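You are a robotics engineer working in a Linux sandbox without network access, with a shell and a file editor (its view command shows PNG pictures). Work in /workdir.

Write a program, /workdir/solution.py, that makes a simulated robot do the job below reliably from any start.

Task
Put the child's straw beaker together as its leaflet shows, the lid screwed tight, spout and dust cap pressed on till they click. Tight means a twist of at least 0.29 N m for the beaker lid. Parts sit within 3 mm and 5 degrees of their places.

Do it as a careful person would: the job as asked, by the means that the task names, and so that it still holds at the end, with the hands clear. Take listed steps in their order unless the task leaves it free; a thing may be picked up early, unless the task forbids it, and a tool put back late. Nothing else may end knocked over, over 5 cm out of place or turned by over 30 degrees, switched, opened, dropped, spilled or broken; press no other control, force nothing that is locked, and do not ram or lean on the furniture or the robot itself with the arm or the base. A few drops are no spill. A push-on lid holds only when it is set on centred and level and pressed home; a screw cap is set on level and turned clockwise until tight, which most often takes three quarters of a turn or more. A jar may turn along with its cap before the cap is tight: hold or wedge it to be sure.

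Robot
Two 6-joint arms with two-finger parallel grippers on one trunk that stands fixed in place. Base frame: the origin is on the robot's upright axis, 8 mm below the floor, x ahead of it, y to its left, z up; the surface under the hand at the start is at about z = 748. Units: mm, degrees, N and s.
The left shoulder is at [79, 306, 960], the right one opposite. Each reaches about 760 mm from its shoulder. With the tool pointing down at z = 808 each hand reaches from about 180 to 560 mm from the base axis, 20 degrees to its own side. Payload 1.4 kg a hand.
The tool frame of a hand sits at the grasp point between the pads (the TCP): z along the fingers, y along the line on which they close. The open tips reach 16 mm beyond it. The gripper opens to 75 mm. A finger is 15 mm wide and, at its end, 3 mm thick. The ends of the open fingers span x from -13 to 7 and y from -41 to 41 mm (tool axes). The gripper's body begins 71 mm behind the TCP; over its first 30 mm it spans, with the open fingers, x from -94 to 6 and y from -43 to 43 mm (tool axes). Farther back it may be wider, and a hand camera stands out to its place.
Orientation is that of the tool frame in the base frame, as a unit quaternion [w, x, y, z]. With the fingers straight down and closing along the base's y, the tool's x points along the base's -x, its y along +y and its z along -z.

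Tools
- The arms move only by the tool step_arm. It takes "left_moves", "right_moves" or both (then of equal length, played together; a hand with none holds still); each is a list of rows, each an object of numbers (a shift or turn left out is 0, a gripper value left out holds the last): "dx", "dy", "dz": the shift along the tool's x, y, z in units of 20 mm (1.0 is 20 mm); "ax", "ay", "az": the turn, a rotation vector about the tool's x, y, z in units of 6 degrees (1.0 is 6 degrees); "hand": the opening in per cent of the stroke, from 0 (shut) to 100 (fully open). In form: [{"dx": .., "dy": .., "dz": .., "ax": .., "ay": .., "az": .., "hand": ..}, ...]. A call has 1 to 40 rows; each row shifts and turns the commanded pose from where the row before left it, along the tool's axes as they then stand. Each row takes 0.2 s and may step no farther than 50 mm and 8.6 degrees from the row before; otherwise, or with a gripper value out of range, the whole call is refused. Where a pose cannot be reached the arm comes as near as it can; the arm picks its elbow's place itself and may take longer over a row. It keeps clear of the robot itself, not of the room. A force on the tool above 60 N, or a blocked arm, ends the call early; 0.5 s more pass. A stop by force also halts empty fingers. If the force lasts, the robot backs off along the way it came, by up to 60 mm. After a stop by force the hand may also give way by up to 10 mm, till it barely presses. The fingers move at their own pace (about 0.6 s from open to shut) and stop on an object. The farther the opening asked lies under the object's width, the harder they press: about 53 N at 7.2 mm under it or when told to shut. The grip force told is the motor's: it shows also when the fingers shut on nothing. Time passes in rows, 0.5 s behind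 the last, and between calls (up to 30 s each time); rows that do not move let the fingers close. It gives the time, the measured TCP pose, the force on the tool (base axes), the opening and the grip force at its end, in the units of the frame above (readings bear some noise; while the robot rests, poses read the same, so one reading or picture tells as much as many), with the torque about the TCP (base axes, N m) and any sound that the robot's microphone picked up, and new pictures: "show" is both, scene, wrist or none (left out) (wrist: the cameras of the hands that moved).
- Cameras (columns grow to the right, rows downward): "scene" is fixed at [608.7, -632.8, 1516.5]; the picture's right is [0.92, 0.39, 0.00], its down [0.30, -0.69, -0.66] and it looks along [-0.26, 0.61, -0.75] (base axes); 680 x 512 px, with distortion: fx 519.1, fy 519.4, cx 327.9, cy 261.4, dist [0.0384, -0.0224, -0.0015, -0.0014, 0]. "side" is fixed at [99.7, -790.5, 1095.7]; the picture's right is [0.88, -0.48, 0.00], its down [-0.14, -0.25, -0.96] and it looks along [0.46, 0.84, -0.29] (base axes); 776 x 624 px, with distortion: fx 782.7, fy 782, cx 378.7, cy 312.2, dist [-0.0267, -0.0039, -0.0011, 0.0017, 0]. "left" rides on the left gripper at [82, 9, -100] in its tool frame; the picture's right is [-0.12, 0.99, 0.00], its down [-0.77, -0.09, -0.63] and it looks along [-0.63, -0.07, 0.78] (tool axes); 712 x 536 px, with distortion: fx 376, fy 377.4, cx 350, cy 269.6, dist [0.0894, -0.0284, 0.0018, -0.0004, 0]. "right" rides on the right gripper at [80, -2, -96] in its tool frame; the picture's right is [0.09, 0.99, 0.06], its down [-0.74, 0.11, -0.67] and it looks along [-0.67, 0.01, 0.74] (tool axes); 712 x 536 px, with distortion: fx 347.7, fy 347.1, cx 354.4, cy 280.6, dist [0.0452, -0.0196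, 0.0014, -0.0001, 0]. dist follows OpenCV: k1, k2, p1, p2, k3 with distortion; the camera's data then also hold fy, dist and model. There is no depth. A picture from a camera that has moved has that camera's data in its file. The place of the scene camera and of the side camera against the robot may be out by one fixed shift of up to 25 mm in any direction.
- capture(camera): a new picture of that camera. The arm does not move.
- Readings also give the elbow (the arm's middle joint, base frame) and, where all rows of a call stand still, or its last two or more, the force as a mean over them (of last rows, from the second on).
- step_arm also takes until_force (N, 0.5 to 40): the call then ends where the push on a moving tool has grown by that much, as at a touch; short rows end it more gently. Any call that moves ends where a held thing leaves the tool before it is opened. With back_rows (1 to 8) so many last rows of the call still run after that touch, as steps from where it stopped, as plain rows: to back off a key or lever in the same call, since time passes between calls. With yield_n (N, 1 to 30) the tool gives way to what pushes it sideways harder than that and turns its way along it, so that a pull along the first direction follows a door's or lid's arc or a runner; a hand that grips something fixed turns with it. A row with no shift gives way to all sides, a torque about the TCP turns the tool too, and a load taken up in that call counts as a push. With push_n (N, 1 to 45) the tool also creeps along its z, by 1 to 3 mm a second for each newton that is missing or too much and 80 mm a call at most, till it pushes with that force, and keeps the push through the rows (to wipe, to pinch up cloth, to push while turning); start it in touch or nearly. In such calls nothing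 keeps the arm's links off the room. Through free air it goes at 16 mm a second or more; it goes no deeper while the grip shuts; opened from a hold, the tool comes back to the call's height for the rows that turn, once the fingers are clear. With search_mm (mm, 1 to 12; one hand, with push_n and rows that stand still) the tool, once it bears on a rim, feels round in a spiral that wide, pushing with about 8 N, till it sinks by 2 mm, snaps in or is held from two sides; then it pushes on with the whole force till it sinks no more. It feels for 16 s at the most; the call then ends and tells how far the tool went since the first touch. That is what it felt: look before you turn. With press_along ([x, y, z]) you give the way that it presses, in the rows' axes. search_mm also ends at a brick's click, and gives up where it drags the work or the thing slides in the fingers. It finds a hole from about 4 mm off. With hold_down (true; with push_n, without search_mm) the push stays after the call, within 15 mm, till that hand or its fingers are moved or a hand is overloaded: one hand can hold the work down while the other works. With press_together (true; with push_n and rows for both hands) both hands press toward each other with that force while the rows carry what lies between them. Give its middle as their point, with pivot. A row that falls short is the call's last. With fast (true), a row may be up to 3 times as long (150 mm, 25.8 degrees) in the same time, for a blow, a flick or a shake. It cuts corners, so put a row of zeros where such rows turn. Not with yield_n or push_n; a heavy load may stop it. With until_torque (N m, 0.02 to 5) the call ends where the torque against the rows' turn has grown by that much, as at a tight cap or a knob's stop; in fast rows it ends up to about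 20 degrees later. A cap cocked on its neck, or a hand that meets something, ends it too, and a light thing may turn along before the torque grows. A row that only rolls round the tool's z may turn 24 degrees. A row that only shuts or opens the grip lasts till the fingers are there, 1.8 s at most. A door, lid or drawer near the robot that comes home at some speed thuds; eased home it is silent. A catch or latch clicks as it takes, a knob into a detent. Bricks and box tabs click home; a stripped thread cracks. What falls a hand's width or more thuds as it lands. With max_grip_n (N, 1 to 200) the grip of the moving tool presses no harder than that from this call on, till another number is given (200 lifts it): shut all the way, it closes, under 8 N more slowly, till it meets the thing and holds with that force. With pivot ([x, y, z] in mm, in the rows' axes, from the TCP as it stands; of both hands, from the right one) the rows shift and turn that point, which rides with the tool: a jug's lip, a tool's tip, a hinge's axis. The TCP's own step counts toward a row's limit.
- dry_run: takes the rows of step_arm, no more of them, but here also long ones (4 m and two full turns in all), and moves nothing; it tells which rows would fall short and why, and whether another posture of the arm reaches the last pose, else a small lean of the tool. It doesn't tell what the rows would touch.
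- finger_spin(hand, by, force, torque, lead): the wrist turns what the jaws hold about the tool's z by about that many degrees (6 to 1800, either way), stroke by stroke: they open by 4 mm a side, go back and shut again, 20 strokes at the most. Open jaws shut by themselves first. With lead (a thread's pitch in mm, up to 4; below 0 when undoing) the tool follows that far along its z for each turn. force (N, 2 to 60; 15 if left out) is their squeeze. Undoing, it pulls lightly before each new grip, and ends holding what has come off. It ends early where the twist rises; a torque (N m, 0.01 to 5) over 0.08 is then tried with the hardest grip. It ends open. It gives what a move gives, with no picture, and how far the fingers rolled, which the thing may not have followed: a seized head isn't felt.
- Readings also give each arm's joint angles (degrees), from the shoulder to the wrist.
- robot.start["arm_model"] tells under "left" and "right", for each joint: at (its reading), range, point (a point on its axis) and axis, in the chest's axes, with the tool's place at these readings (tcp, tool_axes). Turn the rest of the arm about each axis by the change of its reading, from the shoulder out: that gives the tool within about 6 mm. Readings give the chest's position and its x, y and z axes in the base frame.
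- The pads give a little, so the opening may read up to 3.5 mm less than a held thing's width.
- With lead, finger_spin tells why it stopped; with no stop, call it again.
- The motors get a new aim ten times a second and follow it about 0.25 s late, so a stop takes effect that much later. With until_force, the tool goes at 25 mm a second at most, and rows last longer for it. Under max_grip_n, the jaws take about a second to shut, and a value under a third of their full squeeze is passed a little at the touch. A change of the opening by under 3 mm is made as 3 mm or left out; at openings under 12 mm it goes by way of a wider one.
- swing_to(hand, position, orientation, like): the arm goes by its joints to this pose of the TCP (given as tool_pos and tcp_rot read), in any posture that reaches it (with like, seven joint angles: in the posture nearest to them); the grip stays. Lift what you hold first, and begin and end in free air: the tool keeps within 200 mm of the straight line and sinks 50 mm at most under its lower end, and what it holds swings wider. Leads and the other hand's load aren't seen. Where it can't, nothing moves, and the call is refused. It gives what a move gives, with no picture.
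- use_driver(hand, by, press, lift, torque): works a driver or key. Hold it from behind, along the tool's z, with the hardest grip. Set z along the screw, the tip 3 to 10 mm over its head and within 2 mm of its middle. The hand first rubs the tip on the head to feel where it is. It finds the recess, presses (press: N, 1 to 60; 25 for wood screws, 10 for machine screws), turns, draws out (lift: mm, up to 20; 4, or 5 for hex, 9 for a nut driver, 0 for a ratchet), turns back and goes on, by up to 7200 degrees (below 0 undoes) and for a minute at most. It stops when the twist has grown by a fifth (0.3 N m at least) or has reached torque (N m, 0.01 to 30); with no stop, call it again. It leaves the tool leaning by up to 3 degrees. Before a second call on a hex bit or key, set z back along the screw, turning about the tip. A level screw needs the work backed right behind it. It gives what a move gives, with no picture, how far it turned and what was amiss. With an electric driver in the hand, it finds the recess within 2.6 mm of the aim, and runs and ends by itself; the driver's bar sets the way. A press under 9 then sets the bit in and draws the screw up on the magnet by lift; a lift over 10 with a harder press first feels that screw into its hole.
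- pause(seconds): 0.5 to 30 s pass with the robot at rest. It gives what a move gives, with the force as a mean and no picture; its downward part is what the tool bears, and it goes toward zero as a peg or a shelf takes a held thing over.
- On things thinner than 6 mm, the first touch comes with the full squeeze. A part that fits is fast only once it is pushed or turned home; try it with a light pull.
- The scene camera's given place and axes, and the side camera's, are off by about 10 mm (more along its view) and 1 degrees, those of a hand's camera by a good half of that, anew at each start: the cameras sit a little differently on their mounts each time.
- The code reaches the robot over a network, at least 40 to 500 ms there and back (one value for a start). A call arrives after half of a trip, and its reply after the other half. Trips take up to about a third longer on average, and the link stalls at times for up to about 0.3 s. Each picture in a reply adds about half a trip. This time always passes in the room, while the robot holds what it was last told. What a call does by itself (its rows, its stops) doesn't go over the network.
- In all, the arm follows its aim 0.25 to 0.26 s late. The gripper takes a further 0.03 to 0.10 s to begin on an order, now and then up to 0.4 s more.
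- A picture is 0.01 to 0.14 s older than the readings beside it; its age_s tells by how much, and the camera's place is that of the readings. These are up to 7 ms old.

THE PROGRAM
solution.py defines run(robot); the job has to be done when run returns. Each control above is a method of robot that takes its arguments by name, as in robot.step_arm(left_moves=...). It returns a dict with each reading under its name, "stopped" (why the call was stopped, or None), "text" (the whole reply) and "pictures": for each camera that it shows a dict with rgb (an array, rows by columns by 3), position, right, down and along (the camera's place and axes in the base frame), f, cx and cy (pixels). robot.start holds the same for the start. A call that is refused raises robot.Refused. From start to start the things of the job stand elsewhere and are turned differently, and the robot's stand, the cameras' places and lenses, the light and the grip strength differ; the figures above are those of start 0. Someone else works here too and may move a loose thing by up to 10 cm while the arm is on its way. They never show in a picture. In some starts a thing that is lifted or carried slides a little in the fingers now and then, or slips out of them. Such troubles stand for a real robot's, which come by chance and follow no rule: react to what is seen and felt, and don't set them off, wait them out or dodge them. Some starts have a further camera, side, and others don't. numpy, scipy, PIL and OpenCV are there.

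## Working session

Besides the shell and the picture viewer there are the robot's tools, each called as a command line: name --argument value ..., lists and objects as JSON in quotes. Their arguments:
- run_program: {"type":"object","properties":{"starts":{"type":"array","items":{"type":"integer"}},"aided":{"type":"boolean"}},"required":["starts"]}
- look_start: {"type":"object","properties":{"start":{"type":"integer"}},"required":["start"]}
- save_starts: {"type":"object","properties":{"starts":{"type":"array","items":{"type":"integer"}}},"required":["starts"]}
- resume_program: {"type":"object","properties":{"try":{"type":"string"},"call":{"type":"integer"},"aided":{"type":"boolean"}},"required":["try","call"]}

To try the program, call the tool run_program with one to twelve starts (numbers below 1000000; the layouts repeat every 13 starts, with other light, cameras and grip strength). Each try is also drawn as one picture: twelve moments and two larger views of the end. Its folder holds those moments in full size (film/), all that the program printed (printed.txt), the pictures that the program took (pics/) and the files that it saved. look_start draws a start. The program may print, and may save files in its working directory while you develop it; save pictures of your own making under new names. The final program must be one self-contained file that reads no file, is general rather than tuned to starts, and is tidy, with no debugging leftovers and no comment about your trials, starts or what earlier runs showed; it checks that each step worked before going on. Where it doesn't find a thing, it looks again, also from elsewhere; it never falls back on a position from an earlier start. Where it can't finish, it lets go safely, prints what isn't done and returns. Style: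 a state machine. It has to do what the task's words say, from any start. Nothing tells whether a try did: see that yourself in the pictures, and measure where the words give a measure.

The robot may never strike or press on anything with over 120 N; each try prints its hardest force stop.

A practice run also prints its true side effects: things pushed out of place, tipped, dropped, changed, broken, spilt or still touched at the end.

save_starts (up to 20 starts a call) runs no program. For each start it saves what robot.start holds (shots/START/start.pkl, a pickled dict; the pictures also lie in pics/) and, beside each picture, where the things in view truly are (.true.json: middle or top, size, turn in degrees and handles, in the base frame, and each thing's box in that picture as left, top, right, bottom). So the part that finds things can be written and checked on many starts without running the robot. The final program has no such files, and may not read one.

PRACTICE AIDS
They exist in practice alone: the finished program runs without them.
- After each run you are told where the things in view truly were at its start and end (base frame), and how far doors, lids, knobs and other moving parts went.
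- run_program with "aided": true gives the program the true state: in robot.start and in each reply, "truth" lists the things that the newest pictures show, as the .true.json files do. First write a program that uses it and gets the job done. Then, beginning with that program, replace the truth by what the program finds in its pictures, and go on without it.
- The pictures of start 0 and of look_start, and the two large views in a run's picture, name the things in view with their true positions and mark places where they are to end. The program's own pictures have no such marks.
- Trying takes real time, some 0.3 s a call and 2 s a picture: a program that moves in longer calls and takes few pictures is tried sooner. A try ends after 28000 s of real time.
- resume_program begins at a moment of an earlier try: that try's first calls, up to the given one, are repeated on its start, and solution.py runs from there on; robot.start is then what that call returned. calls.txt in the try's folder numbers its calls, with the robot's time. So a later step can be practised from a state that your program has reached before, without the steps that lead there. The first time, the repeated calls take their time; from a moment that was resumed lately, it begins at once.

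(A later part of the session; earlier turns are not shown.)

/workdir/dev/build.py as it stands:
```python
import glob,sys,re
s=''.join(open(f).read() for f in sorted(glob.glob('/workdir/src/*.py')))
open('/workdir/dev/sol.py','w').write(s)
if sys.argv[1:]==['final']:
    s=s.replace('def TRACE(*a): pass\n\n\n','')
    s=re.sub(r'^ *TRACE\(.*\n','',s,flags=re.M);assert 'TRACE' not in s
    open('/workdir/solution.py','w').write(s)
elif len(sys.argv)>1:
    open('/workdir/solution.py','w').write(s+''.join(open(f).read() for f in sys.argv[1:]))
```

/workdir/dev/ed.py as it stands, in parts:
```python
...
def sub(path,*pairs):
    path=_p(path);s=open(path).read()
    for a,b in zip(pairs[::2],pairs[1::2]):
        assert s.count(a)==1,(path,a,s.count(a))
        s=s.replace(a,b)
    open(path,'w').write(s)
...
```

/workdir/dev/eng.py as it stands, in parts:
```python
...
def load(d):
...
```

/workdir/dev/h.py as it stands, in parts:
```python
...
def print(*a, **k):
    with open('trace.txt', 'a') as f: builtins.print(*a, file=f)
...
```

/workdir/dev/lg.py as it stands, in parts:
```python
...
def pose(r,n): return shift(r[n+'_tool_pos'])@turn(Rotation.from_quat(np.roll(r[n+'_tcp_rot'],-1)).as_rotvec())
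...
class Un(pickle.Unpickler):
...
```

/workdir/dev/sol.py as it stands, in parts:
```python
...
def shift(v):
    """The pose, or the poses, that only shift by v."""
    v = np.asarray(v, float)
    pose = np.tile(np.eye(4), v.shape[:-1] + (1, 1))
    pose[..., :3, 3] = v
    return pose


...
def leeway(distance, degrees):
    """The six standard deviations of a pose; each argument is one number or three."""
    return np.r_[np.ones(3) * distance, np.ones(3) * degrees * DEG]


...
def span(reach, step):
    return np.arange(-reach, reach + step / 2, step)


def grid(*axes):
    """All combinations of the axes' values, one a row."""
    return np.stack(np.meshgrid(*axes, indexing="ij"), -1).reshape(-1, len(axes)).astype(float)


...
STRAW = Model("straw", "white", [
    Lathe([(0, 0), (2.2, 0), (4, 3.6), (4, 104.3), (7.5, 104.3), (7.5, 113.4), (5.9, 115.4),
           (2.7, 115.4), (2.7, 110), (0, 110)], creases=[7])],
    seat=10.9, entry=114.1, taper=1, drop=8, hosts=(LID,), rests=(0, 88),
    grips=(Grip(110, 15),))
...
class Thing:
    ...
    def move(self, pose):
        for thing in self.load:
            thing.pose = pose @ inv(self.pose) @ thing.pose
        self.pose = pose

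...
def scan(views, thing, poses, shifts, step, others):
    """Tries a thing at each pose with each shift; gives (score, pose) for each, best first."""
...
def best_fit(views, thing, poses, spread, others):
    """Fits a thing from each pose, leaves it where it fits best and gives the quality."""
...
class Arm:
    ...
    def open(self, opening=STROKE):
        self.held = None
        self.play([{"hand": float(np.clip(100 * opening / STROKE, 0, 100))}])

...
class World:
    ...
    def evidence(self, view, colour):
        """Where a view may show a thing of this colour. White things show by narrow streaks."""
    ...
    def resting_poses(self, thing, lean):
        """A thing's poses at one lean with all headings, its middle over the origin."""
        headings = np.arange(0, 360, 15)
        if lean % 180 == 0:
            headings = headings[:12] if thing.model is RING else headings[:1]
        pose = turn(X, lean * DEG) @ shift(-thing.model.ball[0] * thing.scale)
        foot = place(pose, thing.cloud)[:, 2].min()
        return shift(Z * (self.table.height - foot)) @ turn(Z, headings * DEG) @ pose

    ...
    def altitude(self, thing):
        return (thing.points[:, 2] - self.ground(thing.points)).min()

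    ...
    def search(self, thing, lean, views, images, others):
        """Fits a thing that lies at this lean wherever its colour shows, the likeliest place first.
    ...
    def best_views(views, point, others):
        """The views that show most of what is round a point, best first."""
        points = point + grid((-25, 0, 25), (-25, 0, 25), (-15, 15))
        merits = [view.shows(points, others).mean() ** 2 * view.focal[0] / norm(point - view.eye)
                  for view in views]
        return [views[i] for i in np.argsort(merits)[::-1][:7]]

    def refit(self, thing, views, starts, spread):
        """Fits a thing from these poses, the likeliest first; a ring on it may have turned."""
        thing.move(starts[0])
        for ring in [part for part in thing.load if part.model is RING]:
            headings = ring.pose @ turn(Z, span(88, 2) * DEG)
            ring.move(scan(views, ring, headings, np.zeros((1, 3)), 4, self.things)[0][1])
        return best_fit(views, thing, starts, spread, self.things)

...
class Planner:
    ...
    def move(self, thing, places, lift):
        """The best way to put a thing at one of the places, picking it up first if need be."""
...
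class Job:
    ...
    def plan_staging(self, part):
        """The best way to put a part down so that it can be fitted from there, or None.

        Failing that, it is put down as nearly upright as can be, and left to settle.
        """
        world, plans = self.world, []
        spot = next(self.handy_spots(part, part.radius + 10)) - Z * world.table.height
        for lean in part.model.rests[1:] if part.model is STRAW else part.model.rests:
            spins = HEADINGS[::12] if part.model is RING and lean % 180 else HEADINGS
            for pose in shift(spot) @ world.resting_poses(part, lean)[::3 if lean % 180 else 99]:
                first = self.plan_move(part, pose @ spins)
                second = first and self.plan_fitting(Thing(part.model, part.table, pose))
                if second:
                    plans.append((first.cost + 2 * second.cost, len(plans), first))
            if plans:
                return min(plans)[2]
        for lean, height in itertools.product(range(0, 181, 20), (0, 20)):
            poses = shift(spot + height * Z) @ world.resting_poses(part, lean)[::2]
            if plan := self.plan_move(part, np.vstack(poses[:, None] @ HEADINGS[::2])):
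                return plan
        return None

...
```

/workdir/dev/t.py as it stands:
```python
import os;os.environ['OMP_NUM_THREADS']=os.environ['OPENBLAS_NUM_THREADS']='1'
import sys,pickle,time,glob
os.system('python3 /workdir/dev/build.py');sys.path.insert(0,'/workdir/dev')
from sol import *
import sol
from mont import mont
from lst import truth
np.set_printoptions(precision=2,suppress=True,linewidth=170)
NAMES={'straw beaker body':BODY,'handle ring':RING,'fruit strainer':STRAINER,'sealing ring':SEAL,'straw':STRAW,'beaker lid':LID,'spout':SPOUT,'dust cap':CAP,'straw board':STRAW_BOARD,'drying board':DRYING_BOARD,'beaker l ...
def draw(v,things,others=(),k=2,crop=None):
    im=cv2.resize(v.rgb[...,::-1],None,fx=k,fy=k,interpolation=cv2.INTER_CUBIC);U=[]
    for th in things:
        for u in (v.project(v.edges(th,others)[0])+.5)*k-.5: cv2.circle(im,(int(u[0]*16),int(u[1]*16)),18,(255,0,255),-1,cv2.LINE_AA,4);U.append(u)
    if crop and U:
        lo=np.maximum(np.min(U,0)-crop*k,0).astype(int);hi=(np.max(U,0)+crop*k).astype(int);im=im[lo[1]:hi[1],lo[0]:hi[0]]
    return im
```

```bash
cd /workdir && cat src/f_planning.py; cat dev/y.py; cat dev/ed.py; cat dev/h.py
```

```text
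# ------------------------------------------------------------------------------------------------
# Planning
# ------------------------------------------------------------------------------------------------

LIFT = 25.0  # how far a thing is lifted at least, before it is carried
LINK_RADIUS = 45.0
TRUNK = np.vstack([grid(span(75, 15) + 90, span(390, 15), (840, 870, 900)),  # the arms' shelf
                   grid(span(60, 20), span(60, 20), span(300, 20) + 1200)])  # and the mast on it


def joint_margin(joints):
    return np.minimum(joints - JOINT_LOW, JOINT_HIGH - joints).min(-1)


def strain(joints):
    """A cost that grows toward the ends of the joints' range, and is infinite beyond them."""
    margin = joint_margin(joints) / DEG
    return np.where(margin > 1, 2 * np.maximum(10 - margin, 0), np.inf)


def link_beads(frames):
    return beads([frames[1, :3, 3] + 100 * frames[1, :3, 2], *frames[2:5, :3, 3]], 30.0)[0]


def cheapest(costs, surcharge, limit=150):
    """The least of costs[i] + surcharge(i), and its i. Surcharges are reckoned only as needed."""
    best = np.inf, None
    for i in np.argsort(costs)[:limit]:
        if costs[i] >= best[0]:
            break
        cost = costs[i] + surcharge(i)
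        if cost < best[0]:
            best = cost, i
    return best


def crowding(room, least, ample):
    """A cost for having less than ample room, which is infinite under the least."""
    return np.inf if room < least else 40 * max(0.0, (ample - room) / (ample - least)) ** 2


def slant(tool):
    """A cost for a tool that doesn't point straight down."""
    return (tilt(tool @ DOWN) / DEG) ** 2 / 120


def unsteadiness(arm, tools, width):
    """A cost for straddling a wide thing in the arm's plane, in which the arm strays most."""
    outward = unit((tools[..., :3, 3] - arm.calibration.root[:3, 3]) * [1, 1, 0])
    return 35 * (width / 60) ** 6 * np.abs(dot(outward, tools[..., :3, 1]))


def grasps(thing):
    """The tool's poses, in a thing's frame, that take it by a round place; and widths and costs."""
    rank, azimuth, pitch, short = grid(range(len(thing.grips)), np.arange(0, 360, 10) * DEG,
                                       span(150, 10) * DEG, (0, 0.4, 0.7)).T
    height, width, x, lean, depth = np.array(thing.grips)[rank.astype(int)].T
    tools = (shift(np.c_[x, 0 * x, height]) @ turn(Y, lean) @ turn(Z, azimuth) @ turn(Y, pitch)
             @ DOWN @ shift(np.outer(depth * (1 - short), Z) - FINGERTIP))
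    return tools, width, 25 * (rank > 0) + 40 * short


@dataclass
class Move:
    """A way to move a thing: the tool's pose in its frame, the fingers' openings, where it goes."""

    cost: float
    arm: Arm
    thing: Thing
    grasp: np.ndarray
    width: float
    opening: float = STROKE
    place: np.ndarray = None
    lift: float = 0.0
    drop: float = 0.0


class Planner:
    """Finds postures and ways for one arm that keep clear of the things and of the other arm.

    The other arm is taken to stand at partner_joints, if they are given.
    """

    def __init__(self, world, arm, ignore=(), partner_joints=None):
        self.world, self.arm, self.calibration = world, arm, arm.calibration
        ignore = [t for thing in [*ignore, arm.held] if thing for t in [thing] + thing.load]
        self.things = np.vstack([place(thing.pose, thing.cloud) for thing in world.things
                                 if thing not in ignore])
        partner = world.partner(arm)
        frames = partner.calibration.frames(
            partner.joints if partner_joints is None else partner_joints)
        links = link_beads(frames)[:, None] + LINK_RADIUS * unit(grid(*[(-1, 0, 1)] * 3))
        self.partner = Thing(hand_model(round(partner.opening)), pose=frames[6])
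        self.robot = np.vstack([TRUNK, links.reshape(-1, 3), place(frames[6], self.partner.cloud)])
        self.tree = cKDTree(np.r_[self.things, self.robot])

    @staticmethod
    def hand_gap(tool, opening, points):
        """How near points come to the hand; its bulky parts count as nearer than they are."""
        points = place(inv(tool), points)
        points = points[(np.abs(points + 120 * Z) < [200, 160, 240]).all(1)]
        gaps = [block.gap(points).min(initial=100) for block in hand_model(round(opening)).shapes]
        return min(min(gaps[:4]), min(gaps[4:]) - 5)

    def height_over_ground(self, points):
        return (points[:, 2] - self.world.ground(points)).min()

    def load_room(self, thing, pose):
        points = place(pose @ inv(thing.pose), thing.points[::7])
        return min(self.tree.query(points, distance_upper_bound=50)[0].min(),
                   self.height_over_ground(points))

    def room(self, joints, opening, loaded=False):
        """The least distance between the arm and anything else, in this posture."""
        frames = self.calibration.frames(joints)
        tool, blocks = frames[6], hand_model(round(opening)).shapes
        rooms = [self.hand_gap(tool, opening, self.things),
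                 self.hand_gap(tool, opening, self.robot) - 45,
                 self.tree.query(link_beads(frames))[0].min() - LINK_RADIUS - 20]
        rooms += [self.height_over_ground(place(tool, block.corners)) + allowance
                  for block, allowance in zip(blocks, (3, 3, 0, 0, -5, -5, -5))]
        if loaded and self.arm.held:
            rooms.append(self.load_room(self.arm.held, tool @ self.arm.grip))
        return min(rooms)

    def is_free(self, start, end, wanted):
        """Whether the way between two postures has room, or near its ends as much as they have."""
        count = int(np.abs(end - start).sum() / (3 * DEG)) + 2
        rooms = [self.room(joints, self.arm.opening, True) for joints in (start, end)]
        for i in sorted(range(1, count), key=lambda i: -(i & -i)):
            needed = min(wanted, rooms[0] + 1.5 * (i - 2), rooms[1] + 1.5 * (count - i - 2))
            if self.room(start + (end - start) * i / count, self.arm.opening, True) < needed:
                return False
        return True

    def route(self, goal):
        """Postures through which the arm can travel to the goal, keeping what it carries low."""
        start = self.arm.joints
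        lifts = [DEG * np.array([0, -lift, bend, 0, 0, 0])
                 for lift in (0, 8, 16, 30, 45) for bend in (0, lift, -lift / 2)][2:]
        lifts += [DEG * np.array([swing * self.arm.side, -lift, 0, 0, 0, 0])
                  for swing in (12, 25) for lift in (5, 15)]
        lifts = sorted(itertools.product(lifts, lifts), key=lambda pair: np.abs(pair).sum())
        ways = [[start + first, goal + last] for first, last in lifts]
        ways += [[way[0], self.arm.home, way[1]] for way in ways]
        if self.arm.held:
            tools = straight(*self.calibration.tool(np.array([start, goal])), 150, 25 * DEG)
            ways.insert(1, self.calibration.joints(tools)[:-1])
        is_free = cache(lambda *leg: self.is_free(np.array(leg[0]), np.array(leg[1]), leg[2]))
        for wanted, way in itertools.product((22, 10, 2), ways):
            stops = [start, *np.clip(way, JOINT_LOW, JOINT_HIGH), goal]
            stops = list(dict.fromkeys(map(tuple, stops)))
            if all(is_free(*leg, wanted) for leg in zip(stops, stops[1:])):
                return np.array(stops[1:])
        raise Setback(f"there is no free way for the {self.arm.name} arm")

    def way_to_lookout(self, points, subjects, across):
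        """A route to where the camera sees points on some things, across a line of sight."""
        options = grid(np.arange(0, 360, 15) * DEG, np.arange(10, 80, 12) * DEG,
                       (220, 260, 300, 350, 420), np.arange(0, 360, 30) * DEG, span(22, 22) * DEG)
        azimuth, rise, away, roll, pan = options.T
        cameras = (shift(points.mean(0)) @ turn(Z, azimuth) @ turn(Y, np.pi / 2 + rise)
                   @ shift(-away[:, None] * Z) @ turn(Z, roll) @ turn(X, -15 * DEG) @ turn(Y, pan))
        tools = cameras @ inv(self.calibration.mount)
        joints = self.calibration.joints(tools)
        costs = (strain(joints) + np.abs(rise / DEG - 20) / 2 + away / 8 + 10 * np.abs(pan)
                 + 2 * np.abs(joints - self.arm.joints).sum(1))
        costs += 50 * np.cos(azimuth - np.arctan2(across[1], across[0])) ** 2
        hand, able = hand_model(round(STROKE)), np.isfinite(costs)
        corners = place(tools[able], np.vstack([block.corners for block in hand.shapes[2:]]))
        cramped = (cKDTree(self.robot).query(corners, distance_upper_bound=70)[0] < 70).any(1)
        costs[able] += np.where(cramped, np.inf, 0)
        blockers = [thing for thing in self.world.things if thing not in subjects] + [self.partner]

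        def surcharge(i):
            hidden = [thing.hides(cameras[i, :3, 3], points)
                      for thing in blockers + [Thing(hand, pose=tools[i])]]
            return 60 * np.any(hidden, 0).mean() + crowding(self.room(joints[i], STROKE), 15, 35)

        while (best := cheapest(costs, surcharge, 1000)[1]) is not None:
            with suppress(Setback):
                return self.route(joints[best])
            costs[np.cos(azimuth - azimuth[best]) > 0.8] = np.inf
        raise Setback(f"the {self.arm.name} hand finds no place to look from")

    def way_aside(self):
        """The shift, mostly none, that takes the held thing from under what is over it."""
        points = self.arm.held.points[::3]
        tree = cKDTree(self.things[self.things[:, 2] > points[:, 2].min() + 8])

        def merit(aside):
            way = beads([0 * Z, aside, aside + 60 * Z], 4.0)[0]
            gaps = tree.query(points + way[:, None], distance_upper_bound=5)[0].min(1)
            return -np.square(5 - gaps.clip(0, 5)).sum() - norm(aside) / 2

        return max([0 * Z, *(20 * circle(12) + 4 * Z)], key=merit)

    def way_up(self):
        """The shift that lifts the held thing clear of what is round it, as far as the arm can."""
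        lifts = np.arange(LIFT, 150, 15)
        postures = self.calibration.joints(shift(np.outer(lifts, Z)) @ self.arm.tool)
        rooms = [min(self.room(joints, self.arm.opening, True), 18) for joints in postures]
        return Z * lifts[np.argmax(rooms - lifts / 20 - 100 * (joint_margin(postures) < 0))]

    def reach_costs(self, tools, lift):
        """What it costs the arm to take these poses, to back off from them and to lift."""
        corners = np.vstack([block.corners for block in hand_model(20).shapes])
        lowest = (tools[..., 2, :3] @ corners.T).min(-1) + tools[..., 2, 3]
        margin = joint_margin(solve_joints(inv(self.calibration.base) @ tools))
        able = (lowest > self.world.table.height) & (margin > -8 * DEG)
        costs, tools = np.full(able.shape, np.inf), tools[able]
        if able.any():
            poses = np.stack([tools, tools @ BACK, shift(lift * Z) @ tools])
            joints = self.calibration.joints(poses)
            costs[able] = slant(tools) + strain(joints).max(0) + np.abs(joints[0, :, 4:]).sum(1)
        return costs

    def placement(self, grasp, opening, places, lift):
        """Of some places for a thing that is held by this grasp, the best one's cost and number."""
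        tools = places @ grasp

        def surcharge(i):
            return crowding(self.room(self.calibration.joints(tools[i]), opening), 1.5, 10)

        return cheapest(self.reach_costs(tools, lift), surcharge, 20)

    def move(self, thing, places, lift):
        """The best way to put a thing at one of the places, picking it up first if need be."""
        arm = self.arm
        if arm.held is thing:
            opening = min(arm.opening + 14, STROKE)
            cost, i = self.placement(inv(arm.grip), opening, places, lift)
            if i is None:
                return None
            return Move(cost, arm, thing, inv(arm.grip), arm.opening, opening, places[i], lift)
        local, widths, costs = grasps(thing)
        tools, points, moves = thing.pose @ local, thing.points, {}
        costs = costs + self.reach_costs(tools, 25) + 40 * np.abs(tools[:, 2, 1])
        costs += unsteadiness(arm, tools, widths)
        able, ends = np.isfinite(costs), np.zeros(len(costs))
        ends[able] = self.reach_costs(places @ local[able, None], lift).min(1)

        def crowding_at(i, opening):
            way = tools[i] @ shift(np.outer((0, 15, 40), -Z))
            rooms = [self.room(joints, opening) for joints in self.calibration.joints(way)]
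            rooms += [self.hand_gap(tool, opening, points) for tool in way]
            return crowding(min(rooms), 1.5, 10)

        def surcharge(i):
            openings = np.unique(np.minimum(widths[i] + [10, 18, 26, 44], STROKE))[::-1]
            cost, j = cheapest(np.arange(len(openings)), lambda j: crowding_at(i, openings[j]))
            end, k = (np.inf, None) if j is None else self.placement(
                local[i], min(widths[i] + 14, STROKE), places, lift)
            if k is not None:
                moves[i] = arm, thing, local[i], widths[i], openings[j], places[k], lift
            return cost + end - ends[i]

        cost, i = cheapest(costs + ends, surcharge, 600)
        return None if i is None else Move(cost, *moves[i])


from lg import *
j,V=Un(open('/tmp/straw1.pk','rb')).load();W=j.world;c=W.parts[5]
oth=[t for t in W.things if t is not c]
spot=np.array([528,-278,0.]);near=W.best_views(V,spot+756*Z,oth)
P=W.resting_poses(c,88);rk=scan(near[:4],c,shift(spot)@P,grid(span(28,4),span(28,4),(0,8,16)),4,oth)
def go(p): print(round(W.refit(c,near,[p],leeway(5,12)),2),c.middle,c.pose[:3,2],round(W.altitude(c),1),[round(W.quality(c,[v]),2) for v in near],[round(Sighting(v,c,oth,1).coloured,2) for v in near])
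go(rk[0][1])
c.move(rk[0][1]);m=c.middle;p=c.pose
r2=scan(near,c,about(m,turn(Z,span(8,2)*DEG))@p,grid(span(12,1.5),span(12,1.5),(-2,0,2)),2,oth)
print([(round(s,2),(p@shift(60*Z))[:3,3].round()) for s,p in r2[:3]]);go(r2[0][1])
crops(near[:5],[c],W,spot+756*Z,170,2.2,both=False)
p=r2[0][1];side=np.cross(Z,p[:3,2])
go(shift(6*side)@p);T=c.pose
crops(near[:5],[c],W,spot+756*Z,170,2.2,both=False)
S=span(10,2)[:,None]*side
for step in (4,2):
    c.move(T);r=[v.match(c,S,step,oth) for v in near[:4]];print(step,sum(a for a,b in r)/sum(b for a,b in r))
v=near[0];u=v.project(c.middle+span(10,1)[:,None]*side);print(sample(v.tint('white'),u[None],2),sample(v.rgb,u[None])[0].T)
import glob
def _p(p): return glob.glob(f'/workdir/src/{p}_*.py')[0] if len(p)==1 else p
def sub(path,*pairs):
    path=_p(path);s=open(path).read()
    for a,b in zip(pairs[::2],pairs[1::2]):
        assert s.count(a)==1,(path,a,s.count(a))
        s=s.replace(a,b)
    open(path,'w').write(s)
def cut(path,a,b,new):
    path=_p(path);s=open(path).read();i=s.index(a);j=s.index(b,i+1) if b else len(s)
    open(path,'w').write(s[:i]+new+s[j:])


# ---- development harness ----
import pickle, os, json, sys, time as _t
np.set_printoptions(precision=1, suppress=True, linewidth=170)
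CFG = json.load(open('/workdir/dev/cfg.json'))
class Proxy:
    def __init__(s, robot): s.r = robot; s.start = robot.start; s.Refused = robot.Refused; s.n = 0; s.t = 0; s.log = open('log.pkl', 'wb'); s.keep('start', {}, robot.start)
    def keep(s, k, kw, r):
        q = dict(r); q['pictures'] = {c: {a: b for a, b in p.items() if a != 'rgb'} for c, p in (r.get('pictures') or {}).items()}
        pickle.dump((s.n, k, kw, q), s.log); s.log.flush(); s.last = r
    def __getattr__(s, k):
        if k.startswith('__'): raise AttributeError(k)
        def f(**kw):
            s.n += 1; r = getattr(s.r, k)(**kw); s.t = r.get('time', s.t); s.keep(k, kw, r)
            x = {a: b for a, b in r.items() if not a.startswith(('left_', 'right_', 'chest', 'left joints', 'right joints')) and a not in ('time', 'text', 'pictures', 'truth', 'taken') and b is not None}
            x.pop('stopped', 0)
            if x: print('   !', s.n, str(x)[:260])
            return r
        return f
def _draw(v, things, others, k=2):
    im = cv2.resize(v.rgb[..., ::-1], None, fx=k, fy=k, interpolation=cv2.INTER_CUBIC); U = []
    for th in things:
        for u in (v.project(v.edges(th, others)[0]) + .5) * k - .5: cv2.circle(im, (int(u[0] * 16), int(u[1] * 16)), 16, (255, 0, 255), -1, cv2.LINE_AA, 4); U.append(u)
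    if U:
        lo = np.maximum(np.min(U, 0) - 40 * k, 0).astype(int); hi = (np.max(U, 0) + 40 * k).astype(int); im = im[lo[1]:hi[1], lo[0]:hi[0]]
    return im
NT = [0]
def TRACE(kind, *a):
    if kind == 'found': return print('    found', a[0].model.name, round(a[1], 2), None if a[2] is None else (a[2][:3, 3], round(tilt(a[2]) / DEG)))
    if kind in ('track', 'compare'):
        th, views, merit = a[:3]; NT[0] += 1; w = JOB.world
        for i, v in enumerate(views):
            cv2.imwrite(f't{PX.n:03d}_{kind[0]}{th.model.name.split()[-1][:3]}{i}.jpg', _draw(v, [th] + th.load + ([w.body] + w.body.load) * (kind == 'compare'), w.things))
        if not CFG.get('quiet') or np.min(merit) < .6: print(f'     {PX.n} {kind} {th.model.name}', ' '.join(f'{m:.2f}' for m in np.ravel(merit)), offset(th.pose, a[3]) / leeway(1, 1) if kind == 'track' else '')
    else: print(f'    {PX.n} {kind}', *[x / leeway(1, 1) if isinstance(x, np.ndarray) and x.shape == (6,) else round(x, 2) if isinstance(x, float) else x for x in a])
class Pk(pickle.Pickler):
    def persistent_id(s, o):
        if isinstance(o, Proxy): return 'PX'
        if isinstance(o, (Model, type)):
            for k, v in globals().items():
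                if v is o: return k
class Un(pickle.Unpickler):
    def persistent_load(s, k): return globals()[k]
def tru(*names):
    r = PX.capture(camera='scene'); T = {t['name']: t for t in r.get('truth', [])}
    return '; '.join(f"{k.split()[-1]} {t['centre']} {t['yaw']} {t['tilt']}" + ''.join(f' {a}={b}' for a, b in t.items() if a not in ('name', 'centre', 'yaw', 'tilt', 'size', 'box', 'foot_top_z')) for n in names for k, t in T.items() if k.endswith(n))
def begin(robot):
    global PX, JOB
    PX = Proxy(robot)
    if CFG.get('from'):
        JOB, name, PX.n = Un(open(CFG['from'], 'rb')).load()
        for t in JOB.world.parts: t.__dict__.setdefault('clicked', False)
        PX.n = CFG.get('n', PX.n); return State[CFG.get('state', name)]
    JOB = Job(PX); return State.SURVEY
def note(state):
    with open(f'ck{PX.n:03d}_{state.name}.pk', 'wb') as f: Pk(f).dump((JOB, state.name, PX.n))
    p = JOB.plan
    print(f'== {PX.n} t={PX.t:.0f} cpu={_t.process_time():.0f} {state.name}', *((p.thing.model.name, p.arm.name, f'cost {p.cost:.0f} pitch {tilt(p.grasp @ DOWN) / DEG:.0f} open {p.opening:.0f}', (p.arm.calibration.joints(p.thing.pose @ p.grasp) / DEG).round()) if state is State.PICK and p else ()))
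def run(robot):
    state = begin(robot)
    if CFG.get('exp'): return exec(open(CFG['exp']).read(), globals())
    loop(state)
def loop(state):
    for i in range(CFG.get('states', 999)):
        note(state)
        if state is State.END: break
        if len(JOB.body.load) >= CFG.get('load', 99): break
        try: state = getattr(JOB, state.name.lower())()
        except (Setback, PX.Refused) as e:
            say(f'SETBACK {PX.n} {state.name} ({len(JOB.body.load)}): {e}'[:200]); state = JOB.after_setback(state, e)
            if sum(JOB.setbacks.values()) > CFG.get('setbacks', 99): break
    else: note(state)
    say('END', PX.n, f'cpu={_t.process_time():.0f}', JOB.undone()[:1])
import builtins
def print(*a, **k):
    with open('trace.txt', 'a') as f: builtins.print(*a, file=f)
def say(*a): print(*a); builtins.print(*a)
```

```bash
cd /workdir && cat src/c_vision.py; grep -n "STRAW = " -A14 src/b_shapes.py; cat dev/lg.py
```

```text
# ------------------------------------------------------------------------------------------------
# Vision
# ------------------------------------------------------------------------------------------------

OPPONENT = np.array([[.33, .34, .33], [.8, -.8, 0], [-.4, -.4, .8]], np.float32).T
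# Hue and its tolerance in degrees, then least and most chroma, in the plane of log R/G, log B/G.
HUES = {"yellow": (279, 22, .45, 9), "green": (218, 30, .3, 9), "blue": (142, 35, .32, 9),
        "pale blue": (136, 50, .07, .42), "red": (353, 32, .45, 9)}


def ramp(values, middle, width):
    return np.clip((values - middle) / width + 0.5, 0, 1)


def sample(image, pixels, cell=1):
    """An image's values at rows of pixels; the image is cell times coarser than they are."""
    spots = ((pixels + 0.5) / cell - 0.5).clip(-9, 9999).astype(np.float32)
    return cv2.remap(image, spots, None, cv2.INTER_LINEAR)


class View:
    """A picture, freed of lens distortion, and the pose of its camera.

    white is the colour that the camera gives to white things. A hand's camera comes with the
    arm's calibration and posture; hands are the hands as they stood.
    """

    def __init__(self, picture, white, hands=(), calibration=None, posture=None):
        self.focal = np.array([picture["f"], picture.get("fy", picture["f"])])
        self.centre = np.array([picture["cx"], picture["cy"]])
        self.size = np.array(picture["rgb"].shape[1::-1])
        lens = np.r_[np.c_[np.diag(self.focal), self.centre], [Z]]
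        source, _ = cv2.initUndistortRectifyMap(lens, np.array(picture.get("dist", [0.0] * 5)),
                                                None, lens, self.size, cv2.CV_32FC2)
        self.rgb = cv2.remap(picture["rgb"], source, None, cv2.INTER_CUBIC,
                             borderMode=cv2.BORDER_REPLICATE)
        self.valid = ((source > 3) & (source < self.size - 4)).all(2).astype(np.uint8)
        self.white, self.hands = white, list(hands)
        self.calibration, self.posture = calibration, posture
        self.pose = self.told = camera_pose(picture)
        self.maps = {}
        self.reset()

    @property
    def eye(self):
        return self.pose[:3, 3]

    def reset(self):
        self.pose = self.calibration.camera(*self.posture)[0] if self.calibration else self.told

    def expect(self, problem):
        if self.calibration:
            pose, slopes, scatter = self.calibration.camera(*self.posture)
            problem.add(offset(pose, self.pose), {self: np.eye(6), self.calibration: -slopes},
                        scatter if self.calibration in problem.unknowns else leeway(2, 0.3))
        else:
            problem.add(offset(self.told, self.pose), {self: np.eye(6)}, leeway(16, 0.9))

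    def nudge(self, step):
        self.pose = nudged(self.pose, step)

    @property
    def tool(self):
        """The pose of the tool that carries the camera."""
        return self.pose @ inv(self.calibration.mount)

    def project(self, points):
        local = (points - self.eye) @ self.pose[:3, :3]
        return local[..., :2] / np.maximum(local[..., 2:], 1e-3) * self.focal + self.centre

    def across(self, normals):
        """The directions that the normals of edges have in the picture."""
        return unit(normals @ self.pose[:3, :2])

    def shows(self, points, others=()):
        """Which points lie in the picture, with neither a hand nor one of the others in front."""
        pixels = self.project(points)
        shown = ((pixels > 3) & (pixels < self.size - 4)).all(1)
        shown[shown] = self.valid[tuple(pixels[shown, ::-1].astype(int).T)]
        if self.calibration and self.hands:
            self.hands[0].pose = self.tool
        for thing in self.hands + list(others):
            shown[shown] = ~thing.hides(self.eye, points[shown])
        return shown

    def edges(self, thing, others):
        points, normals, outline = thing.edges(self.eye)
        shown = self.shows(points, [other for other in others if other is not thing])
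        return points[shown], normals[shown], outline[shown]

    def coarse(self, cell):
        small = cv2.resize(self.rgb, None, fx=1 / cell, fy=1 / cell, interpolation=cv2.INTER_AREA)
        return cv2.GaussianBlur(small.astype(np.float32), (0, 0), 0.7)

    def tint(self, colour):
        """How well each cell of two pixels has this colour."""
        if colour not in self.maps:
            rgb = self.coarse(2) / self.white
            rgb = rgb / np.percentile(rgb, 92) + 0.04
            hue = np.log(rgb[..., 0] / rgb[..., 1]) + 1j * np.log(rgb[..., 2] / rgb[..., 1])
            if colour in HUES:
                angle, tolerance, least, most = HUES[colour]
                away = np.abs(np.angle(hue * np.exp(-1j * angle * DEG))) / DEG
                tint = (ramp(away, tolerance, -12) * ramp(np.abs(hue), least, least / 2)
                        * ramp(np.abs(hue), most, -0.2) * ramp(rgb.max(2), 0.22, 0.1))
            elif colour == "white":
                tint = ramp(np.abs(hue), 0.1, -0.08) * ramp(rgb.mean(2), 0.5, 0.2)
            elif colour == "dark":
                tint = ramp(rgb.mean(2), 0.4, -0.3)
            else:
                tint = ramp(rgb[..., 0], 0.75, 0.7)
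            self.maps[colour] = tint.astype(np.float32)
        return self.maps[colour]

    def grain(self, cell):
        """The direction of the edge in each cell, as harmonics of its angle."""
        if cell not in self.maps:
            image = self.coarse(cell) @ OPPONENT
            slope = (cv2.Sobel(image, -1, 1, 0) + 1j * cv2.Sobel(image, -1, 0, 1)) / 8
            power = (np.abs(slope) ** 2).sum(2)
            double = (slope ** 2).sum(2) / (power + 1e-6)
            around = cv2.dilate(power, np.ones((5, 5)))
            strength = power / (0.7 * power + 0.3 * around + (0.015 * (image[..., 0] + 30)) ** 2)
            grain = (harmonics(double) * strength[..., None]).astype(np.float32)
            self.maps[cell] = 1.3 * cv2.GaussianBlur(grain, (0, 0), 0.9)
        return self.maps[cell]

    def match(self, thing, shifts, step, others):
        """The summed evidence for the thing at each shift, and the number of points asked."""
        points, normals, outline = self.edges(thing, others)
        count = len(points)
        if count < 12:
            return np.zeros(len(shifts)), 0
        few = np.linspace(0, count - 1, min(count, 70)).astype(int)
        pixels = self.project(points[few] + shifts[:, None])
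        across, outline = self.across(normals[few]), outline[few]
        blur = step * self.focal[0] / norm(thing.middle - self.eye)
        cell = 2 ** int(np.clip(np.round(np.log2(blur / 2)), 1, 3))
        wanted = harmonics((across @ [1, 1j]) ** 2) / 2
        score = dot(sample(self.grain(cell), pixels, cell), wanted).mean(1)
        if thing.model.colour != "any" and outline.any():
            inside, outside = (sample(self.tint(thing.model.colour),
                                      pixels[:, outline] + way * cell * across[outline], 2).mean(1)
                               for way in (-1.2, 1.5))
            score += 0.5 * inside - 0.3 * outside - 0.3
        return score * count, count

    def contrast(self, pixels, across, ticks):
        """How fast the colour changes at each tick of a line across each pixel."""
        lines = pixels[:, None] + ticks[:, None] * across[:, None]
        along = across[:, None, ::-1] * [1.2, -1.2]
        strips = np.mean([sample(self.rgb, (lines + k * along).clip(0, self.size - 1))
                          for k in (-1, 0, 1)], 0, np.float32)
        strips = cv2.GaussianBlur(strips, (7, 1), 1.2) @ OPPONENT
        return norm(np.gradient(strips, 0.5, axis=1), axis=2) / (strips[..., 0] + 30)

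    @cached_property
    def noise(self):
        pixels = grid(span(0.4, 0.05), span(0.4, 0.05)) * self.size + self.centre
        return 2.5 * np.median(self.contrast(pixels, circle(len(pixels))[:, :2], span(5, 0.5)))

    def probe(self, pixels, across, reach, colour, outline):
        """How far across each pixel the likeliest edge lies, and how clear it is.

        On a thing's outline, an edge is the likelier the more surely its colour ends there.
        """
        ticks = span(np.ceil(2.5 * reach) + 2, 0.5)
        contrast = self.contrast(pixels, across, ticks)
        before, here, after, ticks = (contrast[:, 1:-3], contrast[:, 2:-2], contrast[:, 3:-1],
                                      ticks[2:-2])
        peaks = np.maximum(here - self.noise, 0) * ((here >= before) & (here > after))
        merit = peaks / (peaks + 0.05) * np.exp(-0.3 * (ticks / reach) ** 2)
        if colour != "any":
            inside, outside = (sample(self.tint(colour), pixels[:, None] + (ticks[:, None] + way)
                                      * across[:, None], 2) for way in (-2.5, 2.5))
            merit[outline] *= ((0.15 + inside) * (1 - 0.7 * outside))[outline]
        best = np.arange(len(pixels)), merit.argmax(1)
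        refined = ticks + 0.25 * ((before - after) / (before - 2 * here + after - 1e-9)).clip(-1, 1)
        return refined[best], peaks[best] / (peaks[best] + 0.012)


def harmonics(double):
    return np.stack([double.real, double.imag, (double ** 2).real, (double ** 2).imag], -1)


class Sighting:
    """The edges that a view shows within reach (pixels) of where those of a thing should be."""

    def __init__(self, view, thing, others, reach):
        self.view, self.thing = view, thing
        points, normals, outline = view.edges(thing, others)
        self.points, self.count = thing.local(points), len(points)
        self.planes, self.clarity, self.coloured = normals, np.zeros(0), 1.0
        if self.count == 0:
            return
        pixels, across = view.project(points), view.across(normals)
        found, self.clarity = view.probe(pixels, across, reach, thing.model.colour, outline)
        depth = (points - view.eye) @ view.pose[:3, 2:3]
        self.planes = np.c_[across * view.focal, dot(across, view.centre - pixels) - found] / depth
        if thing.model.rests and outline.any():
            inside = (pixels - 3 * across)[None, outline]
            self.coloured = sample(view.tint(thing.model.colour), inside, 2).mean()

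    def misses(self):
        """The edge points, by how many pixels each misses its edge, and the slopes of that."""
        points = place(self.thing.pose, self.points * self.thing.scale)
        slopes = self.planes @ self.view.pose[:3, :3].T
        return points, dot(slopes, self.view.eye - points), slopes

    @property
    def hits(self):
        near = np.exp(-0.5 * (self.misses()[1] / 0.9) ** 2)
        return self.clarity @ near * min(1.0, 0.4 + self.coloured)

    def add_to(self, problem, reach):
        points, miss, slopes = self.misses()

        def moving(pose):
            return np.c_[slopes, np.cross(points - pose[:3, 3], slopes)]

        thing = self.thing
        blocks = {self.view: -moving(self.view.pose), thing: moving(thing.pose),
                  thing.table: np.c_[0 * miss, dot(slopes, points - thing.pose[:3, 3])]}
        if thing.carrier:
            blocks[thing.carrier] = moving(thing.carrier.pose)
        doubt = (1 + (miss / (0.6 * reach)) ** 2) / np.sqrt(self.clarity + 1e-9)
        problem.add(miss, blocks, max(1.0, 0.5 * reach) * doubt)


def quality(sightings):
    """The share of the edges that were found in their places."""
    return sum(s.hits for s in sightings) / (sum(s.count for s in sightings) + 10)


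def adjust(sightings, unknowns, reach):
    """Moves the unknowns by one step toward agreement with the sightings."""
    problem = Problem(unknowns)
    for unknown in unknowns:
        unknown.expect(problem)
    for sighting in sightings:
        sighting.add_to(problem, reach)
    for unknown, step in problem.solve().items():
        unknown.nudge(step)
    return problem


def fit(views, things, unknowns, others, reaches=(4, 3, 2, 1.5, 1, 1)):
    """Fits the unknowns to the edges of the things, taking ever nearer ones."""
    for reach in reaches:
        sightings = [Sighting(view, thing, others, reach) for view in views for thing in things]
        adjust(sightings, unknowns, 2 * reach)
        adjust(sightings, unknowns, reach)
    return sightings


def scan(views, thing, poses, shifts, step, others):
    """Tries a thing at each pose with each shift; gives (score, pose) for each, best first."""
    results, parts = [], [thing] + [part for part in thing.load if part.model is not RING]
    for pose in poses:
        thing.move(pose)
        sums, counts = zip(*[view.match(part, shifts, step, others + parts)
                             for view in views for part in parts])
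        scores = sum(sums) / (sum(counts) + 20)
        results.append((scores.max(), shift(shifts[scores.argmax()]) @ pose))
    return sorted(results, key=lambda result: -result[0])


def best_fit(views, thing, poses, spread, others):
    """Fits a thing from each pose, leaves it where it fits best and gives the quality."""
    results = []
    for pose in poses:
        thing.assume(pose, spread)
        sightings = fit(views, [thing] + thing.load, [thing], others)
        results.append((quality(sightings), thing.pose))
    merit, pose = max(results, key=lambda result: result[0])
    thing.assume(pose, spread)
    return merit


240:STRAW = Model("straw", "white", [
241-    Lathe([(0, 0), (2.2, 0), (4, 3.6), (4, 104.3), (7.5, 104.3), (7.5, 113.4), (5.9, 115.4),
242-           (2.7, 115.4), (2.7, 110), (0, 110)], creases=[7])],
243-    seat=10.9, entry=114.1, taper=1, drop=8, hosts=(LID,), rests=(0, 88),
244-    grips=(Grip(110, 15),))
245-SPOUT = Model("spout", "red", [
246-    Lathe([(0, 19), (8.4, 19), (8.4, 0), (11.9, 0), (11.9, 19.5), (5.2, 26.6), (5.2, 38.8),
247-           (3.4, 41.7), (0, 41.7)], creases=[2, 4])],
248-    seat=107.8, entry=126.3, proud=1.6, drop=9, hosts=(LID,), button=26.6, rests=(0, 90, 109),
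249-    grips=(Grip(14, 23.8), Grip(34, 10.4)))
250-CAP = Model("dust cap", "pale blue", [
251-    Lathe([(21, 0), (22, 0), (22, 4.3), (19.5, 4.3), (19.5, 0), (21, 0)]),
252-    Lathe([(22, 4.3), (22, 45), (18.6, 49.2), (0, 49.2)], creases=[1])],
253-    seat=107.8, entry=113.8, proud=2, drop=2, hosts=(LID,), button=49.2, play=0.6,
254-    rests=(0, 90, 180), grips=(Grip(44, 44, depth=7),), squeeze=14, clear=True)
from t import *
def log(d):
    d=glob.glob(f'/workdir/runs/{d}*')[0];f=open(d+'/log.pkl','rb');L={}
    while True:
        try: n,k,kw,r=pickle.load(f)
        except EOFError: break
        L[n]=(k,kw,r)
    return L
def pose(r,n): return shift(r[n+'_tool_pos'])@turn(Rotation.from_quat(np.roll(r[n+'_tcp_rot'],-1)).as_rotvec())
def joints(r,n): return solve_joints(inv(shift([60,300*SIDES[n],960]))@pose(r,n))
class Un(pickle.Unpickler):
    def persistent_load(s,k): return None if k=='PX' else getattr(sol,k)
def ck(d,n):
    return Un(open(sorted(glob.glob(f'/workdir/runs/{d}*/ck{n:03d}_*'),key=os.path.getmtime)[-1],'rb')).load()[0]
def cmds(L):
    C={n:pose(L[min(L)][2],n) for n in SIDES};O={}
    for i,(k,kw,r) in L.items():
        for n in SIDES:
            for row in kw.get(n+'_moves',[]):
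                v=np.array([row.get(x,0) for x in ROW_KEYS])*ROW_UNITS;C[n]=C[n]@shift(v[:3])@turn(v[3:])
        O[i]=dict(C)
    return O
import json
def picture(d,L,n):
    """the picture dict (with rgb) of capture call n"""
    k,kw,r=L[n];c=kw['camera'];p=dict(r['pictures'][c]);d=glob.glob(f'/workdir/runs/{d}*')[0]
    caps=[i for i in L if L[i][0]=='capture'];F=sorted(glob.glob(d+'/pics/*.png'),key=lambda f:int(os.path.basename(f).split('_')[0]))
    f=F[len(F)-len(caps)+caps.index(n)];assert f.endswith(c+'.png');p['rgb']=cv2.imread(f)[...,::-1].copy();p['file']=f;return p
def view(j,d,L,n):
    class R:
        def capture(s,camera): return {'pictures':{camera:picture(d,L,n)}}
    for a in j.arms:
        m=max([i for i in L if i<n and (a.name+'_moves' in L[i][1] or L[i][0]=='start')]);a.read(L[m][2])
    j.world.robot=R();return j.world.view(L[n][1]['camera'])
def tru(L,n,name):
    return [(t['centre'],t['yaw'],t['tilt']) for t in L[n][2].get('truth',[]) if t['name'].endswith(name)]
class Replay:
    """plays the logged replies from call n+1 on"""
    class Refused(Exception): pass
    def __init__(s,j,d,n):
        s.d,s.L,s.n=d,log(d),n;j.world.robot=s
        for a in j.arms: a.robot=s
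    def step_arm(s,**kw):
        s.n+=1;k,kw2,r=s.L[s.n];assert k=='step_arm',(s.n,k);return r
    def capture(s,camera):
        s.n+=1;assert s.L[s.n][1].get('camera')==camera,(s.n,camera);return {'pictures':{camera:picture(s.d,s.L,s.n)}}
def seek(j,R,n):
    """arms as they were before call n"""
    R.n=n-1
    for a in j.arms:
        m=max([i for i in R.L if i<n and (a.name+'_moves' in R.L[i][1] or R.L[i][0]=='start')]);a.read(R.L[m][2])
def rels(j): return ' '.join(f"{p.model.name.split()[-1][:3]}{(offset(inv(p.seat_on(j.body))@p.pose,np.eye(4)))[:3].round(1)}" for p in j.body.load)
def at(d,state,k=0):
    """job and replay at the k-th checkpoint of a state"""
    f=sorted(glob.glob(f'/workdir/runs/{d}/ck*_{state}.pk'),key=lambda f:int(f.split('/ck')[1].split('_')[0]))[k];n=int(f.split('/ck')[1].split('_')[0])
    j=Un(open(f,'rb')).load()[0];return j,Replay(j,d,n)
def survey(j):
    V=[];W=j.world;old=W.find_all
    def fa(things,views): V.extend(views);return old(things,views)
    W.find_all=fa
    try: j.survey()
    finally: del W.find_all
    return V
def crops(vs,things,W,point,size=90,k=2,both=True,out='/tmp/m.jpg'):
    o=[];o2=[]
    for v in vs:
        u=v.project(point[None])[0].astype(int);a=np.pad(v.rgb[...,::-1],((400,400),(400,400),(0,0)));x,y=(u+400-size//2).clip(0,1200)
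        im=cv2.resize(a[y:y+size,x:x+size],(int(size*k),)*2,interpolation=cv2.INTER_CUBIC);o2.append(im.copy())
        for s in things:
            for p in (v.project(v.edges(s,W.things)[0])-u+size//2+.5)*k: cv2.circle(im,(int(p[0]),int(p[1])),0,(255,0,255),-1)
        o.append(im)
    cv2.imwrite(out,np.vstack([np.hstack(o),np.hstack(o2)][:1+both]))
np.set_printoptions(precision=2,suppress=True,linewidth=170)
```

```bash
cd /workdir/dev && cat > /tmp/e1.py <<'E'
import sys; sys.path.insert(0,'/workdir/dev')
from ed import *
sub('e','''        """Fits a thing from these poses, the likeliest first; a ring on it may have turned."""
        thing.move(starts[0])
''','''        """Fits a thing from these poses, the likeliest first.

        A ring on it may have turned, and a lying straw may have been mistaken for its shadow.
        """
        thing.move(starts[0])
        if thing.model is STRAW and abs(thing.pose[2, 2]) < 0.2:
            asides = np.outer(span(7, 7), np.cross(Z, thing.pose[:3, 2]))
            starts = np.vstack(shift(asides)[:, None] @ starts)
''')
E
python3 /tmp/e1.py && python3 build.py && cat > y.py <<'E'
from lg import *
import time
j,V=Un(open('/tmp/straw1.pk','rb')).load();W=j.world;c=W.parts[5]
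oth=[t for t in W.things if t is not c]
images=[W.evidence(v,'white') for v in V]
t=time.time()
for k,r in enumerate(W.search(c,88,V,images,oth)):
    print(k,r and round(r[0],2),c.middle,round(W.altitude(c),1),round(time.time()-t,1))
    if k>6: break
E
python3 y.py; grep -n "BOARD_TOP =" ../src/*.py
```

```text
0 0.52 [ 524.5  -271.47  757.43] -0.6 3.1
1 None [483.69 287.51 745.54] -13.1 4.7
2 None [ 424.41 -359.85  752.56] -6.9 7.1
3 None [662.5  219.3  748.86] -9.2 8.9
4 0.29 [218.27 476.41 745.62] -3.2 9.9
5 None [ 689.36 -338.57  748.47] -10.9 11.9
6 0.34 [ 218.55 -592.28  763.84] 7.3 12.9
7 None [ 556.   -648.    748.67] 0.0 14.1
../src/b_shapes.py:257:BOARD_HALF, BOARD_TOP = 129.9, 8.0
```

```bash
cd /workdir/dev && cat > y.py <<'E'
from lg import *
j,V=Un(open('/tmp/straw1.pk','rb')).load();W=j.world;c=W.parts[5]
oth=[t for t in W.things if t is not c]
spot=np.array([528,-278,0.]);near=W.best_views(V,spot+756*Z,oth)
P=W.resting_poses(c,88);rk=scan(near[:4],c,shift(spot)@P,grid(span(32,4),span(32,4),(0,8,16)),4,oth)
for s,p in rk[:4]:
  for d in (-7,0,7):
    q=shift(d*np.cross(Z,p[:3,2]))@p
    m=best_fit(near,c,[q],leeway(5,12),W.things)
    print(round(s,2),d,q[:3,3],q[:3,2],'->',round(m,2),c.pose[:3,3],c.pose[:3,2],round(W.altitude(c),1))
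E
python3 y.py; ls ../runs/047*/; cat ../runs/047*/trace.txt | head -30
```

```text
0.43 -7 [ 459.57 -269.12  754.55] [ 0.97 -0.26  0.03] -> 0.31 [ 465.17 -268.68  755.06] [ 0.98 -0.21 -0.05] -9.3
0.43 0 [ 461.38 -262.36  754.55] [ 0.97 -0.26  0.03] -> 0.36 [ 466.61 -261.84  757.31] [ 0.96 -0.26 -0.04] -6.2
0.43 7 [ 463.19 -255.6   754.55] [ 0.97 -0.26  0.03] -> 0.68 [ 464.15 -262.68  756.2 ] [ 0.99 -0.15  0.03] 0.6
0.34 -7 [ 459.33 -281.06  746.55] [ 1.   -0.    0.03] -> 0.34 [ 462.59 -275.41  748.94] [ 1.   -0.05 -0.02] -12.4
0.34 0 [ 459.33 -274.07  746.55] [ 1.   -0.    0.03] -> 0.45 [ 459.11 -268.5   743.57] [ 0.99 -0.08  0.06] -11.3
0.34 7 [ 459.33 -267.07  746.55] [ 1.   -0.    0.03] -> 0.28 [ 459.72 -266.53  747.57] [ 1.   -0.03  0.01] -10.1
0.25 -7 [ 588.43 -290.88  746.55] [-0.97  0.26  0.03] -> 0.37 [ 586.72 -289.39  745.53] [-0.97  0.25  0.04] -9.4
0.25 0 [ 586.62 -297.64  746.55] [-0.97  0.26  0.03] -> 0.3 [ 585.88 -291.42  743.6 ] [-0.98  0.21  0.06] -11.3
0.25 7 [ 584.81 -304.4   746.55] [-0.97  0.26  0.03] -> 0.22 [ 584.63 -301.41  747.08] [-0.97  0.26  0.  ] -11.5
0.24 -7 [ 592.67 -270.94  754.55] [-1.    0.    0.03] -> 0.36 [ 588.41 -276.55  753.4 ] [-1.    0.08  0.05] -1.5
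0.24 0 [ 592.67 -277.93  754.55] [-1.    0.    0.03] -> 0.27 [ 590.43 -277.68  754.19] [-1.    0.02  0.04] -0.8
0.24 7 [ 592.67 -284.93  754.55] [-1.    0.    0.03] -> 0.21 [ 590.74 -283.58  754.37] [-1.    0.02 -0.01] -5.3
calls.txt
ck420_SURVEY.pk
ck474_CHOOSE.pk
ck474_RECOVER.pk
ck476_SURVEY.pk
ck530_CHOOSE.pk
ck530_RECOVER.pk
ck532_SURVEY.pk
ck586_CHOOSE.pk
ck586_PICK.pk
ck586_RECOVER.pk
ck588_SURVEY.pk
ck642_CHOOSE.pk
ck642_PICK.pk
film
film.png
log.pkl
pics
printed.txt
solution.py
trace.txt
== 420 t=0 cpu=1 SURVEY
    found beaker body 0.71 (array([437.2, -46.4, 742.6]), 1)
    found spout 0.79 (array([ 592.5, -408.4,  763.9]), 89)
    found dust cap 0.6 (array([ 460.3, -359.8,  750.8]), 0)
    found straw 0.48 None
== 474 t=1155 cpu=58 CHOOSE
SETBACK 474 CHOOSE (4): the straw isn't found
== 474 t=1155 cpu=58 RECOVER
== 476 t=1190 cpu=58 SURVEY
    found beaker body 0.73 (array([437.4, -46.2, 742.3]), 1)
    found spout 0.76 (array([ 592.7, -408.1,  763.7]), 89)
    found dust cap 0.6 (array([ 460.2, -359.7,  750.8]), 0)
    found straw 0.48 None
== 530 t=1296 cpu=105 CHOOSE
SETBACK 530 CHOOSE (4): the straw isn't found
== 530 t=1296 cpu=105 RECOVER
== 532 t=1331 cpu=105 SURVEY
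    found beaker body 0.71 (array([437.2, -46.5, 742.5]), 1)
    found spout 0.76 (array([ 592.7, -408.2,  763.5]), 89)
    found dust cap 0.6 (array([ 460.1, -359.9,  751.1]), 0)
    found straw 0.54 (array([729.4, 169.1, 749.5]), 85)
== 586 t=1437 cpu=150 CHOOSE
== 586 t=1437 cpu=151 PICK
SETBACK 586 PICK (4): the next part can't be reached
== 586 t=1437 cpu=151 RECOVER
== 588 t=1472 cpu=151 SURVEY
    found beaker body 0.7 (array([437. , -46.3, 742.5]), 1)
    found spout 0.79 (array([ 592.7, -408. ,  763.7]), 89)
    found dust cap 0.6 (array([ 460. , -359.8,  751.1]), 0)
    found straw 0.56 (array([728.9, 169.1, 750.1]), 86)
```

```bash
cd /workdir/dev && cat > /tmp/e1.py <<'E'
import sys; sys.path.insert(0,'/workdir/dev')
from ed import *
sub('e','''        headings = np.arange(0, 360, 15)
        if lean''','''        headings = np.arange(0, 360, 5 if thing.model is STRAW else 15)
        if lean''')
sub('g','''            for pose in shift(spot) @ world.resting_poses(part, lean)[::3 if lean % 180 else 99]:
''','''            poses = shift(spot) @ world.resting_poses(part, lean)
            for pose in poses[::len(poses) // 8] if lean % 180 else poses[:1]:
''')
E
python3 /tmp/e1.py && python3 build.py && cat > y.py <<'E'
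from lg import *
import time
j,V=Un(open('/tmp/straw1.pk','rb')).load();W=j.world;c=W.parts[5]
oth=[t for t in W.things if t is not c]
images=[W.evidence(v,'white') for v in V]
t=time.time()
for k,r in enumerate(W.search(c,88,V,images,oth)):
    print(k,r and round(r[0],2),c.middle,round(W.altitude(c),1),round(time.time()-t,1))
    if k>2: break
E
python3 y.py; cd ..; echo '{"from":"/workdir/runs/046_start44/ck420_END.pk","state":"SURVEY","setbacks":3}' > dev/cfg.json; python3 dev/build.py dev/h.py
```

```text
0 0.68 [ 525.95 -272.26  757.96] -0.2 5.6
1 None [483.76 287.54 745.45] -13.1 10.0
2 None [ 425.27 -359.46  751.34] -10.8 14.8
3 None [661.52 226.25 748.78] -10.0 17.9
```

resume_program --try "046_start44" --call 420

```text
start 44: the program ran to its end; ended at 1821 s after 268 calls; force stops 0; side effects: none; picture: runs/048_start44/film.png
truly, at the start (base frame, mm): straw beaker body middle [507.0, 28.0, 793.0], turned 53.0 degrees; handle ring middle [611.0, 293.0, 767.0], turned -7.0 degrees; fruit strainer middle [398.0, 316.0, 776.0], turned -15.0 degrees; sealing ring middle [475.0, 143.0, 763.0], turned -30.0 degrees; straw middle [627.0, -317.0, 810.0], turned 20.0 degrees; beaker lid middle [443.0, -158.0, 766.0], turned 115.0 degrees; spout middle [585.0, -391.0, 762.0], turned 15.0 degrees; dust cap middle [458.0, -364.0, 775.0], turned 61.0 degrees; straw board middle [549.0, -277.0, 766.0], turned -85.0 degrees; drying board middle [528.0, 215.0, 777.0], turned -81.0 degrees
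truly, at the end (base frame, mm): straw beaker body middle [436.0, -49.0, 793.0], turned 129.0 degrees; handle ring middle [436.0, -49.0, 799.0], turned -92.0 degrees; straw middle [435.0, -49.0, 814.0], turned 79.0 degrees; beaker lid middle [436.0, -49.0, 846.0], turned -155.0 degrees; spout middle [436.0, -49.0, 877.0], turned -42.0 degrees; dust cap middle [436.0, -49.0, 880.0], turned 107.0 degrees; straw board middle [549.0, -277.0, 766.0], turned -85.0 degrees; drying board middle [528.0, 215.0, 777.0], turned -81.0 degrees
END 688 cpu=205 []
```

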